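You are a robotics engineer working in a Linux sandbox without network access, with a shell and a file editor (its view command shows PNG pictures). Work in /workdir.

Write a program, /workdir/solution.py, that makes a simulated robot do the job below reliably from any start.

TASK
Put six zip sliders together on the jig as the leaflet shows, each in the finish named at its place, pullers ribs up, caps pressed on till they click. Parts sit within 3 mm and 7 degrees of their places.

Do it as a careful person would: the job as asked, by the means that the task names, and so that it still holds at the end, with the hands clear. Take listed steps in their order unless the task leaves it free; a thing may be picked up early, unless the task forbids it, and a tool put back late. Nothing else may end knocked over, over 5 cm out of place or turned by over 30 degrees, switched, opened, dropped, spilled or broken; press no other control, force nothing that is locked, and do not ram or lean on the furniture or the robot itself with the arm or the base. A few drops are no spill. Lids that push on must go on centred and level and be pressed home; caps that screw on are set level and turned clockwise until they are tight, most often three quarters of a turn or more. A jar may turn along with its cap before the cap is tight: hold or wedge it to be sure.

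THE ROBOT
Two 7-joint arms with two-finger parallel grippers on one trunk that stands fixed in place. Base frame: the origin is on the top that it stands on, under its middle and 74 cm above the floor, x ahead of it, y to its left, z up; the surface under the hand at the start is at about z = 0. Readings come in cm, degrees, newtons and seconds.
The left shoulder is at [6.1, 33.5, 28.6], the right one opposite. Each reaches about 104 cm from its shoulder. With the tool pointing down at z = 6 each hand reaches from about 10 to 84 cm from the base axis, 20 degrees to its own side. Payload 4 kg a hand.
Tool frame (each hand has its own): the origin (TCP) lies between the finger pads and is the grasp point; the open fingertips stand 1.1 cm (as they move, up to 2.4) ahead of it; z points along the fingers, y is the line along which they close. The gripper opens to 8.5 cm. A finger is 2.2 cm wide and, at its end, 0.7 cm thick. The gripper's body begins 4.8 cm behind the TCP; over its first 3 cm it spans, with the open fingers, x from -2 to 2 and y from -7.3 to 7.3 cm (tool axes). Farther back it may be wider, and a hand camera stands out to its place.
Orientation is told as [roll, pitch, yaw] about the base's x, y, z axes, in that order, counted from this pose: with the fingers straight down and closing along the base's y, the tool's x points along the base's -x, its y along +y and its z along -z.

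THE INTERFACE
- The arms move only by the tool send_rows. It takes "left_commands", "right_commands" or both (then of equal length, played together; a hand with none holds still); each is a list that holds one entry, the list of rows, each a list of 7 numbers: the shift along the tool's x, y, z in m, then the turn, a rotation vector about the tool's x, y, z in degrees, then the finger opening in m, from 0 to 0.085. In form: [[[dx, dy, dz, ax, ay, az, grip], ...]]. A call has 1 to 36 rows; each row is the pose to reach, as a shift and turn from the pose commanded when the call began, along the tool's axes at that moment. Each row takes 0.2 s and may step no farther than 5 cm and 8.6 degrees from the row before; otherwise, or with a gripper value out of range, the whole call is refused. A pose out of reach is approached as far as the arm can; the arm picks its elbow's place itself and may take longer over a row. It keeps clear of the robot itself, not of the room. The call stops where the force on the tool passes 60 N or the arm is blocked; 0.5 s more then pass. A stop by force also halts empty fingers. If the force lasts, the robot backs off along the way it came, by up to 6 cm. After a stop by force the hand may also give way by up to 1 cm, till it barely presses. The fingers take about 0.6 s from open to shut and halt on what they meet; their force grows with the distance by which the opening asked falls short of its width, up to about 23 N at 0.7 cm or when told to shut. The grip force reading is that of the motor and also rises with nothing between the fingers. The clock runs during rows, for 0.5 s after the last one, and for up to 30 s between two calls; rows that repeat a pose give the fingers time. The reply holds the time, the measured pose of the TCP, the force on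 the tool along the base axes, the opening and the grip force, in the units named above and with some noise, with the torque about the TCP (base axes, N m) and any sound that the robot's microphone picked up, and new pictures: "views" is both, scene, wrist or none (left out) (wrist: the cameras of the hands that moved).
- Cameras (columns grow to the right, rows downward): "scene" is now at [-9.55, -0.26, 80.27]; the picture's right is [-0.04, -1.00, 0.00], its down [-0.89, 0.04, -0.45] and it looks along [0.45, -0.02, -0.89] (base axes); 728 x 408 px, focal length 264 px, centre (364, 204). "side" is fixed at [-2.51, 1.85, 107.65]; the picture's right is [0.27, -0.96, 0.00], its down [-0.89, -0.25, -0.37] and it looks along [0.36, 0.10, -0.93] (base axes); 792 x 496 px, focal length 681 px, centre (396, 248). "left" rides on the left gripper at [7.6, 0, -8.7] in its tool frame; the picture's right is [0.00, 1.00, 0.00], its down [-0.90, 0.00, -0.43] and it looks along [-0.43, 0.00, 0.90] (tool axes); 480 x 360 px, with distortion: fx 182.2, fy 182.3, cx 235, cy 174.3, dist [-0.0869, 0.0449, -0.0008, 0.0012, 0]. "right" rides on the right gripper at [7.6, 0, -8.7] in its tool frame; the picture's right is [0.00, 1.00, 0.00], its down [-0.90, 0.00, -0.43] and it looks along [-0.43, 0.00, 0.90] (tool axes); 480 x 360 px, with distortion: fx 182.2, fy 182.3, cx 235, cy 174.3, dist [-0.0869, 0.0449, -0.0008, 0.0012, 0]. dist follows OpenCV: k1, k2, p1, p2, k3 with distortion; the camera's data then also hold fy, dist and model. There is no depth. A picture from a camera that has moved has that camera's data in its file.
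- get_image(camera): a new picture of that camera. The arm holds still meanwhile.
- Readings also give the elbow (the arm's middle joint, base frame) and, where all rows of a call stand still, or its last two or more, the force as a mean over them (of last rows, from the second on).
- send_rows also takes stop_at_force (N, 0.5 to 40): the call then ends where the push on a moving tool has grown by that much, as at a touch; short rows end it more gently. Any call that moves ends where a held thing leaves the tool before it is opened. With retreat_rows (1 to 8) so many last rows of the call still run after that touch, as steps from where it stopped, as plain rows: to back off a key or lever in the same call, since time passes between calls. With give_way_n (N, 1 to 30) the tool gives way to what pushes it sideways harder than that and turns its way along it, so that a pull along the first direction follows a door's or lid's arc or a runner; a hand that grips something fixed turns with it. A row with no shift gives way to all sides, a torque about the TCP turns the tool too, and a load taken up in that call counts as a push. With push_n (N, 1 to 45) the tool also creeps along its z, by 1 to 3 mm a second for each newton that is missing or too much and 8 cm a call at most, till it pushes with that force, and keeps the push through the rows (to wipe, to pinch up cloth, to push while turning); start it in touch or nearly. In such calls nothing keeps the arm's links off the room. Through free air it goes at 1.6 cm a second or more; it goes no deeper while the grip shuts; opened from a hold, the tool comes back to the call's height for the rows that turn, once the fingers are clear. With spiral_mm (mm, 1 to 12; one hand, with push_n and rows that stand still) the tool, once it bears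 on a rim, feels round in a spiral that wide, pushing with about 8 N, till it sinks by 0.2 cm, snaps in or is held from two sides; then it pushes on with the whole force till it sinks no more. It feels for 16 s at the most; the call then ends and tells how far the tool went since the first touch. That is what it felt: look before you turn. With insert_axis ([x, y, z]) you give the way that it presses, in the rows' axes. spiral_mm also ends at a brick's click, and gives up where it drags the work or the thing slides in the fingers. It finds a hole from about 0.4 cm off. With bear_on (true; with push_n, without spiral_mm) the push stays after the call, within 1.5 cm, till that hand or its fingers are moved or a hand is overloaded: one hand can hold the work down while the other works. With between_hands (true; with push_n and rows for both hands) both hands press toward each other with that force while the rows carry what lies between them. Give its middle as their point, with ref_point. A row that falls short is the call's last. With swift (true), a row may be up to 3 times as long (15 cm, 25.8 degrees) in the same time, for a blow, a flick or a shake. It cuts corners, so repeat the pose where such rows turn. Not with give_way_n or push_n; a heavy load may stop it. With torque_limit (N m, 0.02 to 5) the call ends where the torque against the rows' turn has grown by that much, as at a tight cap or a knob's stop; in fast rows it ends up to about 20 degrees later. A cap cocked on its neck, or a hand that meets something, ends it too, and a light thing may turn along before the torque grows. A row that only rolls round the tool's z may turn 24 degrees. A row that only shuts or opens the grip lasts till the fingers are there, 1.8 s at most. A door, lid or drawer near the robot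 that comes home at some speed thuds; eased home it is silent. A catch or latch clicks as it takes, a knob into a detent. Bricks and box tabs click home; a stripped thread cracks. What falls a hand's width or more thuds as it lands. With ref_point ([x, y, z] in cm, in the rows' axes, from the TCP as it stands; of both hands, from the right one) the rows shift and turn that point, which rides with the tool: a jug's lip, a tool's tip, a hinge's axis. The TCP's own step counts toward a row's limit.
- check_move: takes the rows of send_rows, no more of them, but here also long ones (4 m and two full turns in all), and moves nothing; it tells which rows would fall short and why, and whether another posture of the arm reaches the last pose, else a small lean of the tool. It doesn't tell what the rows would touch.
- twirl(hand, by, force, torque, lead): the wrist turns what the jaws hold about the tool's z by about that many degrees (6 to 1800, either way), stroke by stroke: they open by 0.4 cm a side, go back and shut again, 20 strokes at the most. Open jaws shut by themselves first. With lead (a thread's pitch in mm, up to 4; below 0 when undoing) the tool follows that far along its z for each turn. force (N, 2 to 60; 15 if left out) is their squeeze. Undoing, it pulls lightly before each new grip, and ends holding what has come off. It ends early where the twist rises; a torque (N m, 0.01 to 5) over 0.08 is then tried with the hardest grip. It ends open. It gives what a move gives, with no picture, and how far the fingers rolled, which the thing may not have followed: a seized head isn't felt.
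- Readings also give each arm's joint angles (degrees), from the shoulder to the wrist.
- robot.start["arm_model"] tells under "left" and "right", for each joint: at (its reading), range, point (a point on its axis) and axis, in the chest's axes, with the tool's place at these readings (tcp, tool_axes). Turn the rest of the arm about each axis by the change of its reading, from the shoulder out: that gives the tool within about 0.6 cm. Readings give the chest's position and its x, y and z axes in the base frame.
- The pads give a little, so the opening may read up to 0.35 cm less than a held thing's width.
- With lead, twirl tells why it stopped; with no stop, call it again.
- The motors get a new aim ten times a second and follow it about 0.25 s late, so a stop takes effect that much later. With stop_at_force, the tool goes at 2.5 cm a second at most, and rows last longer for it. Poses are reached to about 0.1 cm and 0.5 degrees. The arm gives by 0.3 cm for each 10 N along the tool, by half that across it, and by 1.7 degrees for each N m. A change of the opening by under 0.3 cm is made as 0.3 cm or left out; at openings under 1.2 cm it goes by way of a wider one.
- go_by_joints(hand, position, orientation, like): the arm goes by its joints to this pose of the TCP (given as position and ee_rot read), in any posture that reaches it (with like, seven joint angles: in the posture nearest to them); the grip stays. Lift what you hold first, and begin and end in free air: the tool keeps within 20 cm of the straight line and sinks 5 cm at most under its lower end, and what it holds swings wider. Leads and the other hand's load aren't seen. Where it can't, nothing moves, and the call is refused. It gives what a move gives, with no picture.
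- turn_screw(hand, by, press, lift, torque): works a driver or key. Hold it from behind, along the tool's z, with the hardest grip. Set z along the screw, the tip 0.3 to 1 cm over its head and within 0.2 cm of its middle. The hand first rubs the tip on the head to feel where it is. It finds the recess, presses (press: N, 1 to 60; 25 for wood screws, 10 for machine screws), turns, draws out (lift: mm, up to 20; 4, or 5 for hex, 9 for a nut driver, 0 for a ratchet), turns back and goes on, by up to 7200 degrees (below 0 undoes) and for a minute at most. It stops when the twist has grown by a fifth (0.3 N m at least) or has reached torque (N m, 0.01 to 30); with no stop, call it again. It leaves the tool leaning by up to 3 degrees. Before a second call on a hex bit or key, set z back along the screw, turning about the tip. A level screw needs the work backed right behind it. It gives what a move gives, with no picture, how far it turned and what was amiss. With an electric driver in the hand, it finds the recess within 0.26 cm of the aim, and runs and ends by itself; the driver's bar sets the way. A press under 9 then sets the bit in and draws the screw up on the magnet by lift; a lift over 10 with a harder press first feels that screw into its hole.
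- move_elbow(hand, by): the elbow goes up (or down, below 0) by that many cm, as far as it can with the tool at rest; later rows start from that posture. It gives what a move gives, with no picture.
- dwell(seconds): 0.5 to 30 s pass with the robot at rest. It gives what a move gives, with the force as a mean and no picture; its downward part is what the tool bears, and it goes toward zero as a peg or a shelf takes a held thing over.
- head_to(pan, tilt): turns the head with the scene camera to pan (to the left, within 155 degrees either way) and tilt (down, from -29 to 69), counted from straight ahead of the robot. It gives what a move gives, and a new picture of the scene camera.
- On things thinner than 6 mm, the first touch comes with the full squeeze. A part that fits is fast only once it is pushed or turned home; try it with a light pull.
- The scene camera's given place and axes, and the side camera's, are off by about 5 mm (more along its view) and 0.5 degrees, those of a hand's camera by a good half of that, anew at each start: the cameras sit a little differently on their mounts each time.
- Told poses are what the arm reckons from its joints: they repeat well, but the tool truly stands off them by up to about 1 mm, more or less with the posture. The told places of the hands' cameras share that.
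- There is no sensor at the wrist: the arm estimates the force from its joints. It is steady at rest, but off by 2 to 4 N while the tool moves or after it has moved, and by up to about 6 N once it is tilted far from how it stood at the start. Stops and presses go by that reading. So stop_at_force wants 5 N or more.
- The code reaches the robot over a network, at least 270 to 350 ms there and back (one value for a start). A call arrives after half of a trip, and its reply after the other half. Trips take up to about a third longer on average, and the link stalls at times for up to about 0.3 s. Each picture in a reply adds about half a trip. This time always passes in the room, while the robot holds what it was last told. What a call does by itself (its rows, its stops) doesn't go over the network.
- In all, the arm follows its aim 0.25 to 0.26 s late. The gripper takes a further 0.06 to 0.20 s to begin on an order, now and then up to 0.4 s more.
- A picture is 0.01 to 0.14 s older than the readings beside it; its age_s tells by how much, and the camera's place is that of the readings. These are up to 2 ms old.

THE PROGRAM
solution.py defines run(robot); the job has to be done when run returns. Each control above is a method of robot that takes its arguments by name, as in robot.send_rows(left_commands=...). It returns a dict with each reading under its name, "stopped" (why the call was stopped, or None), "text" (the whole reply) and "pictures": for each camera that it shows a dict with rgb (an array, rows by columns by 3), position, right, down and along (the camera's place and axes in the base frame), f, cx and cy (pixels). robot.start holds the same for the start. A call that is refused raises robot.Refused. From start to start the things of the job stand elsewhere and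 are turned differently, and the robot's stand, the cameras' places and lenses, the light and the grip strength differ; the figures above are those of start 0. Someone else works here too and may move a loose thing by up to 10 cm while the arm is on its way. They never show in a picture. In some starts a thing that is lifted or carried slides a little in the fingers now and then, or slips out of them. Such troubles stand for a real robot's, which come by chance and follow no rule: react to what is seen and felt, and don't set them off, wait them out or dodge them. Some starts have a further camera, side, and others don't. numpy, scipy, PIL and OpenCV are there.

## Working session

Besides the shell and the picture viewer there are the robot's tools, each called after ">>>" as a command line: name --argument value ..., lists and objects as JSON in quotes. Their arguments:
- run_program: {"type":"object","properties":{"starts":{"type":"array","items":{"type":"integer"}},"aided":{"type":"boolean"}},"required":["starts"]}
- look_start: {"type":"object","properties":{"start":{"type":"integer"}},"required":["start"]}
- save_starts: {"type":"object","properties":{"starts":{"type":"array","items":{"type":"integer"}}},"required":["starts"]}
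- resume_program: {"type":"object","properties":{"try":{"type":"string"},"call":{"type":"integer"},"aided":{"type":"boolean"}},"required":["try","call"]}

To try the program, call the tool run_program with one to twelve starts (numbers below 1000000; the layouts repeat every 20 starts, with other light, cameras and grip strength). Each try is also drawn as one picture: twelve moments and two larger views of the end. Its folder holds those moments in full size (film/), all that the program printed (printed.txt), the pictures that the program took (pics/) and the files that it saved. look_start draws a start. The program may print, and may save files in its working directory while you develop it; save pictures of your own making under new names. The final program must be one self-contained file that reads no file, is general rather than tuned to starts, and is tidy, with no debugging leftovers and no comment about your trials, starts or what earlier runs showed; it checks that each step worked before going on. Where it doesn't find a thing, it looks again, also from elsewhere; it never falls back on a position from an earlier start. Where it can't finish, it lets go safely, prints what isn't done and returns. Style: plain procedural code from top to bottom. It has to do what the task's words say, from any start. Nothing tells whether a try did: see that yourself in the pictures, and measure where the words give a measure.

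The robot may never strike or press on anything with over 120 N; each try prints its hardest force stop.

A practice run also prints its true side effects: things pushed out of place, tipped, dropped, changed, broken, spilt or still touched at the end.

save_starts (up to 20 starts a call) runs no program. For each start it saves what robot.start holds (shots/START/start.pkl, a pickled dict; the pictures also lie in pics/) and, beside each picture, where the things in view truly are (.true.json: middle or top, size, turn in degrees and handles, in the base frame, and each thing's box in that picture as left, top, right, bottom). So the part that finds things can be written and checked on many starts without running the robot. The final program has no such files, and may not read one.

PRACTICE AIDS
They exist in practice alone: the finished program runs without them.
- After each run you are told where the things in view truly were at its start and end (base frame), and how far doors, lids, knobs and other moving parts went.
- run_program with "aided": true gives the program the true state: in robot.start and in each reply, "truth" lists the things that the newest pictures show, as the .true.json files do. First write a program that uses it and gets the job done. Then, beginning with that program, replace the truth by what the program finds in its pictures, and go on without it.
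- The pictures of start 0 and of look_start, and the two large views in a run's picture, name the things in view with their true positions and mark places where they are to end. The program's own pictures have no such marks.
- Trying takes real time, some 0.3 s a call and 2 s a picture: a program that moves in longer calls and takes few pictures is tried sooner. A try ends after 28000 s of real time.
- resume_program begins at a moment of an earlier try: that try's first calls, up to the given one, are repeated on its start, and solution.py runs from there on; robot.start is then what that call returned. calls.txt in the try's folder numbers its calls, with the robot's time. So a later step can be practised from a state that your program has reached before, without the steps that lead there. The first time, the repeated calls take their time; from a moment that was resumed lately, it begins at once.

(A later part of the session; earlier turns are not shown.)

```bash
cd /workdir && ls && wc -l src/*.py && cat src/a_head.py src/b_see.py src/c_find.py
```

```text
__pycache__
build.py
cal_body.py
cal_jig.py
cal_post.py
cal_pul.py
dev.py
dev2.py
devlog.py
dv.py
e0.py
e1.py
e10.py
e11.py
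e12.py
e2.py
e3.py
e4.py
e5.py
e6.py
e7.py
e8.py
e9.py
ed.py
geo.py
ident.pkl
jigfit.pkl
jigs.pkl
lib0.py
lv.py
m1.py
m2.py
mkres.py
mont.py
mounts.pkl
pics
runs
shots
solution.py
src
src_v1
start0
t1.py
t10.py
t11.py
t12.py
t13.py
t14.py
t15.py
t16.py
t17.py
t18.py
t19.py
t2.py
t3.py
t4.py
t5.py
t6.py
t7.py
t8.py
t9.py
truth.py
v
x1.py
x2.py
  174 src/a_head.py
  140 src/b_see.py
   70 src/c_find.py
  290 src/d_parts.py
  206 src/e_move.py
   84 src/f_stock.py
  168 src/g_plan.py
  308 src/h_work.py
   81 src/z_run.py
 1521 total
"""Puts six zip sliders together on the jig, in the order that the leaflet shows.

Lengths are in cm and angles in degrees. A pose is a 4 x 4 matrix in the base frame.
The jig's frame lies on its plate, at the holders' stops, with x along the holders.
The board's frame is where the jig's was at first; the plate can slide on the board.
A part's frame lies on its underside, with x the way it points on the jig.
"""
import math
from contextlib import suppress
from itertools import permutations, product
from types import SimpleNamespace

import cv2
import numpy as np
from scipy import ndimage
from scipy.spatial.transform import Rotation

HANDS = ("left", "right")
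DOWN = np.diag([-1.0, 1.0, -1.0])
CAMERA_AT = np.array([7.6, 0.0, -8.7])
CAMERA_AXES = np.array([[0.0, 1.0, 0.0], [-0.9031, 0.0, -0.4294], [-0.4294, 0.0, 0.9031]]).T

BOARD_TOP, RAIL_TOP, PLATE_TOP = 0.9, 1.8, 1.9
BOARD = (-11.75, 17.2, -32.95, 32.95)
PLATE = (-8.95, 4.35, -17.05, 17.05)
RAILS = [(x - 0.28, x + 0.28, -14.9, 14.9) for x in (10.45, 13.85)]
HOLDER_YS = 5.6 * (2.5 - np.arange(6))
KINDS = ("body", "puller", "cap")
SEAT = {"body": (-1.75, 0.0, 0.0), "puller": (0.875, 0.0, 1.1), "cap": (-1.99, 0.0, 1.1)}
LANE_X, RACK_X = -5.6, 11.9
CELL = 0.05
TIME_ALLOWED = 2500


# ---------------------------------------------------------------- geometry

def frame(position=(0, 0, 0), axes=np.eye(3)):
    pose = np.eye(4)
    pose[:3, :3], pose[:3, 3] = axes, position
    return pose


def turn(x=0.0, y=0.0, z=0.0):
    return Rotation.from_rotvec([x, y, z], degrees=True).as_matrix()


def apply(pose, points):
    return np.asarray(points, float) @ pose[:3, :3].T + pose[:3, 3]


def undo(pose, points):
    return (np.asarray(points, float) - pose[:3, 3]) @ pose[:3, :3]


def apply_all(poses, points):
    return poses[:, None, :3, 3] + points @ poses[:, :3, :3].transpose(0, 2, 1)


def shifted(pose, x=0.0, y=0.0, z=0.0):
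    return frame((x, y, z)) @ pose


def unit(vectors):
    return vectors / np.maximum(np.linalg.norm(vectors, axis=-1, keepdims=True), 1e-9)


def wrap(angle):
    return (angle + 180.0) % 360.0 - 180.0


def heading(vector):
    return np.degrees(np.arctan2(vector[1], vector[0]))


def angle_between(a, b):
    return np.degrees(np.arccos(np.clip(np.dot(unit(np.asarray(a)), unit(np.asarray(b))), -1, 1)))


def apart(a, b):
    """Distance between two points, seen from above."""
    return np.hypot(a[0] - b[0], a[1] - b[1])


def box_corners(xs, ys, zs):
    return np.array(list(product(xs, ys, zs)), float)


# ---------------------------------------------------------------- shapes

def rect(x0, x1, y0, y1):
    return np.array([(x0, y0), (x1, y0), (x1, y1), (x0, y1)], float)


def mirrored(half):
    half = np.array(half, float)
    return np.vstack([half * (1, -1), half[::-1]])


def along_line(a, b, spacing):
    count = max(1, round(np.linalg.norm(b - a) / spacing))
    return a + (np.arange(count)[:, None] + 0.5) / count * (b - a)


def inside(shape, points):
    cells = ((points - shape.low) / CELL).astype(int)
    return shape.filled.take(np.ravel_multi_index(tuple(np.moveaxis(cells, -1, 0)), shape.filled.shape, mode="clip"))


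def solid(slabs, spacing=0.2):
    """A shape made of slabs (bottom, top, outline, holes...): its voxels and points along its edges."""
    blocks = [np.array([(x, y, z) for x, y in outline for z in (z0, z1)]) for z0, z1, outline, *_ in slabs]
    corners = np.vstack(blocks)
    low, high = corners.min(0), corners.max(0)
    shape = SimpleNamespace(low=low - 4 * CELL, middle=(low + high) / 2, size=high - low, blocks=blocks)
    shape.filled = np.zeros(np.ceil(shape.size / CELL + 8).astype(int), bool)
    edges = []
    for z0, z1, *rings in slabs:
        layer = np.zeros(4 * np.array(shape.filled.shape[:2]), np.uint8)
        cv2.fillPoly(layer, [np.round((ring - shape.low[:2])[:, ::-1] / CELL * 4).astype(np.int32) for ring in rings], 1)
        first, last = np.round((np.array([z0, z1]) - shape.low[2]) / CELL).astype(int)
        shape.filled[layer[2::4, 2::4] > 0, first:last] = True
        for ring in rings:
            for before, a, b in zip(np.roll(ring, 1, 0), ring, np.roll(ring, -1, 0)):
                edges += [(np.append(a, z), np.append(b, z)) for z in (z0, z1)]
                if angle_between(a - before, b - a) > 60:
                    edges.append((np.append(a, z0), np.append(a, z1)))
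    points, tangents = [], []
    for a, b in edges:
        line, tangent = along_line(a, b, spacing), unit(b - a)
        across = np.array([1.0, 0, 0]) if tangent[2] else np.cross(tangent, (0, 0, 1))
        around = [0.06 * (i * across + j * np.cross(tangent, across)) for i, j in product((-1, 1), repeat=2)]
        real = inside(shape, line[:, None] + around).sum(1) % 2 == 1
        points += list(line[real])
        tangents += [(b - a) / len(line)] * real.sum()
    shape.points, shape.tangents = np.array(points), np.array(tangents)
    return shape


def holder_slabs(y):
    return [(0.33, 0.77, rect(-2.25, 0.0, y - 0.6, y + 0.6)), (0.0, 0.77, rect(0.0, 2.2, y - 0.74, y + 0.74)),
            (0.0, 1.1, rect(2.2, 3.6, y - 1.2, y + 1.2)),
            (1.1, 1.55, rect(2.2, 3.6, y - 1.2, y - 1.0)), (1.1, 1.55, rect(2.2, 3.6, y + 1.0, y + 1.2))]


BODY_OUTLINE = mirrored([(-1.7, 0.68), (-1.3, 1.04), (-0.9, 1.17), (-0.5, 1.12), (-0.1, 1.0), (0.3, 0.87), (1.7, 0.86)])
PULLER_OUTLINE = mirrored([(-3.0, 0.85), (2.4, 0.85), (2.75, 0.77), (3.0, 0.46)])
PULLER_WINDOW = rect(-2.73, -1.6, -0.595, 0.595)
CAP_OUTLINE = rect(-1.03, 1.03, -0.44, 0.44)
SHAPES = {
    "body": solid([(0.0, 0.27, BODY_OUTLINE), (0.84, 1.1, BODY_OUTLINE), (0.27, 0.84, rect(-1.62, -0.7, -0.31, 0.31)),
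                   (0.27, 0.84, rect(0.31, 1.7, 0.72, 0.86)), (0.27, 0.84, rect(0.31, 1.7, -0.86, -0.72)),
                   (1.1, 1.6, rect(-1.08, -0.56, -0.245, 0.245)), (1.1, 1.6, rect(0.085, 0.605, -0.245, 0.245))]),
    "puller": solid([(0.0, 0.28, PULLER_OUTLINE, PULLER_WINDOW, rect(2.33, 2.56, -0.34, 0.34))]),
    "cap": solid([(0.65, 0.83, CAP_OUTLINE), (0.41, 0.65, CAP_OUTLINE, rect(-0.86, 0.86, -0.27, 0.27))]
                 + [(0.0, 0.41, rect(*xs, *ys)) for xs in ((-1.03, -0.31), (0.31, 1.03)) for ys in ((-0.44, -0.27), (0.27, 0.44))]
                 + [(0.0, 0.41, rect(*xs, -0.3, 0.3)) for xs in ((-1.03, -0.86), (0.86, 1.03))], 0.15),
}
HOLDERS = solid([slab for y in (-5.6, 0, 5.6) for slab in holder_slabs(y)], 0.25)
JIG = solid([(-1.0, 0.0, rect(*PLATE))] + [slab for y in HOLDER_YS for slab in holder_slabs(y)], 0.35)


def tip_depth(opening):
    """How far the fingertips stand ahead of the TCP."""
    return np.sqrt(5.7 ** 2 - (opening / 2 - 0.63) ** 2) - 3.285


def open_pads():
    """The edges of the wide open finger pads that the hand's own camera sees."""
    paths = [[(-1.09, 4.26, -1.4), (-1.09, 4.26, 1.08), (0.85, 4.26, 1.08), (0.85, 5.07, 1.08), (0.85, 5.07, 0.4)],
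             [(0.85, 4.56, 1.08), (0.85, 4.56, -2.41), (0.85, 5.07, -2.41)]]
    paths = [np.array(path) * (1, side, 1) for path in paths for side in (1, -1)]
    lines = [along_line(a, b, 0.15) for path in paths for a, b in zip(path, path[1:])]
    return SimpleNamespace(points=np.vstack(lines), tangents=np.vstack([np.gradient(line, axis=0) for line in lines]),
                           middle=np.zeros(3), low=np.zeros(3), filled=np.zeros((1, 1, 1), bool))


# ---------------------------------------------------------------- pictures

def project(view, points):
    local = undo(view.pose, points)
    return local[..., :2] / np.maximum(local[..., 2:], 0.5) * view.focal + view.centre


def paint(view, mask, points, value):
    """Fills the outline that these points have in the picture."""
    hull = cv2.convexHull(np.round(8 * project(view, points)).astype(np.int32))
    cv2.fillConvexPoly(mask, hull, value, shift=3)


def sample(image, pixels):
    pixels = pixels.astype(np.float32)
    values = cv2.remap(image, pixels.reshape(-1, pixels.shape[-2], 2), None, cv2.INTER_LINEAR)
    return values.reshape(pixels.shape[:-1] + image.shape[2:])


def gradients(image):
    return [cv2.Scharr(image, -1, dx, 1 - dx) / 32 for dx in (1, 0)]


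def make_view(picture, tool, mount, opening):
    """A hand camera's picture without distortion, with its gradients and the part that the hand leaves free."""
    view = SimpleNamespace(pose=tool @ mount, focal=picture["f"], centre=np.array([picture["cx"], picture["cy"]]))
    lens = np.array([[picture["f"], 0, picture["cx"]], [0, picture["fy"], picture["cy"]], [0, 0, 1]])
    straight = lens.copy()
    straight[1, 1] = picture["f"]
    size = picture["rgb"].shape[1::-1]
    source = cv2.initUndistortRectifyMap(lens, np.array(picture["dist"]), None, straight, size, cv2.CV_32FC2)[0]
    view.rgb = cv2.remap(picture["rgb"], source, None, cv2.INTER_CUBIC, borderMode=cv2.BORDER_REPLICATE)
    mix = np.array([[0.33, 0.34, 0.33], [0.7, -0.7, 0.0], [0.45, 0.45, -0.9]], np.float32)
    view.image = cv2.GaussianBlur(view.rgb.astype(np.float32) @ mix.T, (0, 0), 0.7)
    view.du, view.dv = gradients(view.image)
    view.grain = 2.0 + 3.0 * np.median(np.linalg.norm(view.du, axis=2))
    view.free = ((source > 3) & (source < np.array(size) - 4)).all(2).astype(np.float32)
    tip, half = tip_depth(opening), opening / 2
    blocks = [box_corners((-3.9, 3.9), (-7.5, 7.5), (-9.5, -7.0)), box_corners((-2.1, 2.1), (-7.5, 7.5), (-7.0, -4.6))]
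    for side in (-1, 1):
        blocks += [box_corners((-1.2, 1.2), (side * (half - 0.1), side * (half + 0.9)), (tip - 3.9, tip + 0.1)),
                   box_corners((-1.0, 1.0), (side * (half + 0.7), side * (half + 1.7)), (tip - 3.9, tip - 0.6)),
                   np.vstack([box_corners((-1.6, 1.6), (side * half, side * (half + 3.4)), [tip - 3.2]),
                              box_corners((-2.1, 2.1), (side * 0.4, side * 7.6), [-5.5])])]
    for block in blocks:
        paint(view, view.free, apply(tool, block), 0)
    return view


# ---------------------------------------------------------------- fitting shapes to pictures

def in_sight(shape, pose, view, hides, anywhere=False):
    """The edge points of a shape that a view shows, with what each one counts for."""
    points, eye = apply(pose, shape.points), view.pose[:3, 3]
    pixels = project(view, points)
    free = np.flatnonzero((sample(view.free, pixels) > 0.9) | anywhere)
    toward = unit(eye - points[free])[:, None] * np.geomspace(0.12, 4.0, 22)[:, None]
    local = toward @ pose[:3, :3]
    clear = ~inside(shape, shape.points[free, None] + local).any(1)
    clear[clear] = ~hides(points[free[clear], None] + toward[clear])
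    seen = free[clear]
    outline = ~inside(shape, shape.points[seen, None] - local[clear, 1:]).any(1)
    strokes = project(view, points[seen] + shape.tangents[seen] @ pose[:3, :3].T) - pixels[seen]
    lengths, ways = np.linalg.norm(strokes, axis=1), unit(strokes)
    normals = ways[:, ::-1] * (1, -1)
    along, across, parallel = (a.astype(np.float32) @ b.T.astype(np.float32) for a, b in ((ways, pixels[seen]), (normals, pixels[seen]), (ways, ways)))
    along = 1 - np.abs(along - along.diagonal()[:, None]) / np.maximum(lengths, 0.1).astype(np.float32)
    across = 1 - np.square((across - across.diagonal()[:, None]) / 2.1)
    crowd = (np.maximum(along, 0) * np.maximum(across, 0) * np.square(np.square(parallel))).sum(1)
    return SimpleNamespace(seen=seen, weights=lengths / np.maximum(crowd, 1), outline=outline, normals=normals)


def nearest_edges(view, pixels, normals, reach):
    """For each point, the offset along its normal of the picture's best edge, and how good that edge is (0 to 1)."""
    offsets = np.arange(-2.4 * reach - 0.6, 2.4 * reach + 0.9, 0.6)
    spots = pixels[:, None] + offsets[:, None] * normals[:, None]
    du, dv = sample(view.du, spots), sample(view.dv, spots)
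    nu, nv = normals[:, 0, None, None], normals[:, 1, None, None]
    across, along = np.linalg.norm(du * nu + dv * nv, axis=2), np.linalg.norm(du * nv - dv * nu, axis=2)
    left, mid, right = across[:, :-2], across[:, 1:-1], across[:, 2:]
    where = offsets[1:-1] + 0.3 * np.clip((right - left) / np.maximum(2 * mid - left - right, 1e-6), -1, 1)
    strength = np.maximum(mid - 0.8 * along[:, 1:-1], 0) * (mid >= left) * (mid >= right)
    merit = strength / (strength + view.grain) * np.exp(-0.5 * (where / reach) ** 2)
    best = np.arange(len(merit)), merit.argmax(1)
    return where[best], merit[best]


def motion(arms):
    """How points move with a shift (cm) and a turn (degrees) about the place that their arms start from."""
    spins = np.radians(np.cross(np.eye(3), arms[:, None])).transpose(0, 2, 1)
    return np.concatenate([np.broadcast_to(np.eye(3), spins.shape), spins], axis=2)


def fit(shape, pose, views, slack, hides, reaches=(3.0, 2.0, 1.4, 1.0, 0.8), floor=None):
    """Moves a shape till its edges lie on those of the pictures.

    slack: how far it may go along and about the base's axes. floor: heights that it has to rest on.
    Gives its pose, a score to compare with other fits, and for each view the share of its outline that was found.
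    """
    stiffness, moved = np.diag(1 / np.square(slack)), np.zeros(6)
    for reach in reaches:
        sights = [(view, in_sight(shape, pose, view, hides)) for view in views]
        for _ in range(2):
            middle = apply(pose, shape.middle)
            matrix, pull = stiffness.copy(), -stiffness @ moved
            for view, sight in sights:
                if len(sight.seen):
                    points = apply(pose, shape.points[sight.seen])
                    pixels = project(view, points)
                    offsets, merit = nearest_edges(view, pixels, sight.normals, reach)
                    slope = np.column_stack([sight.normals, -((pixels - view.centre) * sight.normals).sum(1) / view.focal])
                    slope = slope @ view.pose[:3, :3].T * view.focal / undo(view.pose, points)[:, 2:]
                    rows = np.einsum("ni,nij->nj", slope, motion(points - middle))
                    weighted = rows.T * sight.weights * merit ** 2 * 0.5 / reach
                    matrix, pull = matrix + weighted @ rows, pull + weighted @ offsets
            if floor:
                points = apply(pose, shape.points)
                gaps = points[:, 2] - floor(points)
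                row = motion(points[[gaps.argmin()]] - middle)[0, 2]
                matrix, pull = matrix + 60 * np.outer(row, row), pull - 60 * row * np.clip(gaps.min(), -0.3, 0.3)
            step = np.linalg.solve(matrix, pull)
            pose = frame(middle + step[:3], turn(*step[3:])) @ frame(-middle) @ pose
            moved += step
    score, shares = 0.0, []
    for view in views:
        sight = in_sight(shape, pose, view, hides)
        if not sight.outline.any():
            shares.append(0.0)
            continue
        merit = nearest_edges(view, project(view, apply(pose, shape.points[sight.seen])), sight.normals, 0.9)[1]
        scale = np.linalg.norm(apply(pose, shape.middle) - view.pose[:3, 3]) / view.focal
        score += scale * sight.weights @ (merit - np.where(sight.outline, 0.3, 0.2))
        shares.append(np.average(merit[sight.outline], weights=sight.weights[sight.outline] + 1e-6))
    return SimpleNamespace(pose=pose, score=score, shares=shares)


def nothing(rays):
    return np.zeros(len(rays), bool)


# ---------------------------------------------------------------- the camera, the jig and its labels

def find_mount(pictures):
    """Where a camera truly sits on its hand, from the open pads in its pictures."""
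    views = [make_view(picture, np.eye(4), frame(CAMERA_AT, CAMERA_AXES), 8.5) for picture in pictures]
    for view in views:
        view.free[:] = 1
    pads = open_pads()
    fits = [fit(pads, frame(start), views, (0.5, 0.5, 0.5, 0.01, 0.01, 0.01), nothing, (3, 2, 1.2, 0.8))
            for start in product((-0.5, -0.17, 0.17, 0.5), (-0.4, 0, 0.4), (-0.4, 0, 0.4))]
    return frame(CAMERA_AT - max(fits, key=lambda found: found.score).pose[:3, 3], CAMERA_AXES)


def grid(xs, ys, z):
    return np.stack(np.broadcast_arrays(xs[:, None], ys, z), axis=-1)


def overhead(views, images, masks, points):
    """The weighted mean of what the views show at these points, and the weight behind it."""
    total, weight = 0.0, 0.0
    for view, image, mask in zip(views, images, masks):
        pixels = project(view, points)
        sight = view.pose[:3, 3] - points
        share = (sample(mask, pixels) > 0.9) * (sight[..., 2] / np.linalg.norm(sight, axis=-1)) ** 3
        total, weight = total + share * sample(image, pixels), weight + share
    return (total / np.maximum(weight, 1e-6)).astype(np.float32), weight


def fit_jig(pose, views):
    return fit(JIG, pose, views, (1, 1, 0.001, 0.001, 0.001, 2), nothing)


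def find_jig(views):
    """The jig's pose, from its blue plate and its holders; None if it isn't seen."""
    points = grid(np.arange(8, 64, 0.2), np.arange(-55, 55, 0.2), PLATE_TOP)
    blues = [np.log((view.rgb[..., 2] + np.float32(8)) / (view.rgb[..., 0] + np.float32(8))) for view in views]
    blue = overhead(views, blues, [view.free for view in views], points)[0]
    plate = cv2.morphologyEx((blue > np.percentile(blue, (50, 97)).mean()).astype(np.uint8), cv2.MORPH_OPEN, np.ones((5, 5)))
    outlines = cv2.findContours(plate, cv2.RETR_EXTERNAL, cv2.CHAIN_APPROX_SIMPLE)[0]
    if not outlines:
        return None
    corners = cv2.boxPoints(cv2.minAreaRect(max(outlines, key=cv2.contourArea)))[:, ::-1] * 0.2 + points[0, 0, :2]
    short = min(corners[1] - corners[0], corners[2] - corners[1], key=np.linalg.norm)
    pose = frame((*corners.mean(0), PLATE_TOP), turn(z=heading(short * np.sign(short[0])))) @ frame((-np.mean(PLATE[:2]), 0, 0))
    views = [view for view in views if apart(view.pose[:3, 3], pose[:3, 3]) < 32]
    found = max((fit_jig(shifted(pose, x, y), views) for x in (-0.5, 0, 0.5) for y in (-1, 0, 1)), key=lambda found: found.score)
    return found.pose if max(found.shares, default=0) > 0.45 else None


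def standard(patch):
    """Lettering cut to its bounds, at one size, with mean 0 and length 1."""
    rows, columns = np.flatnonzero(patch.mean(1) > 0.3 * patch.mean(1).max()), np.flatnonzero(patch.max(0) > 0.45 * patch.max())
    patch = cv2.resize(patch[rows[0]:rows[-1] + 1, columns[0]:columns[-1] + 1], (72, 16), interpolation=cv2.INTER_AREA)
    patch = cv2.GaussianBlur(patch, (0, 0), 1.0)
    return unit((patch - cv2.GaussianBlur(patch, (0, 0), 4.0)).ravel())


def read_label(jig, views, y):
    """The finish named in front of the holder at y."""
    points = apply(jig, grid(np.arange(-7.2, -8.8, -0.04), y + np.arange(2.7, -2.7, -0.04), 0.0))
    patch = overhead(views, [view.image[..., 0].copy() for view in views], [view.free for view in views], points)[0]
    seen = standard(np.maximum(patch - np.median(patch), 0))
    likeness = {}
    for word in ("gold", "silver", "black"):
        canvas = cv2.putText(np.zeros((90, 330), np.uint8), word.upper(), (10, 70), cv2.FONT_HERSHEY_SIMPLEX, 2.4, 255, 9)
        likeness[word] = seen @ standard(canvas.astype(np.float32))
    print(y, {k: round(float(v), 2) for k, v in likeness.items()})  #dev
    return max(likeness, key=likeness.get)
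```

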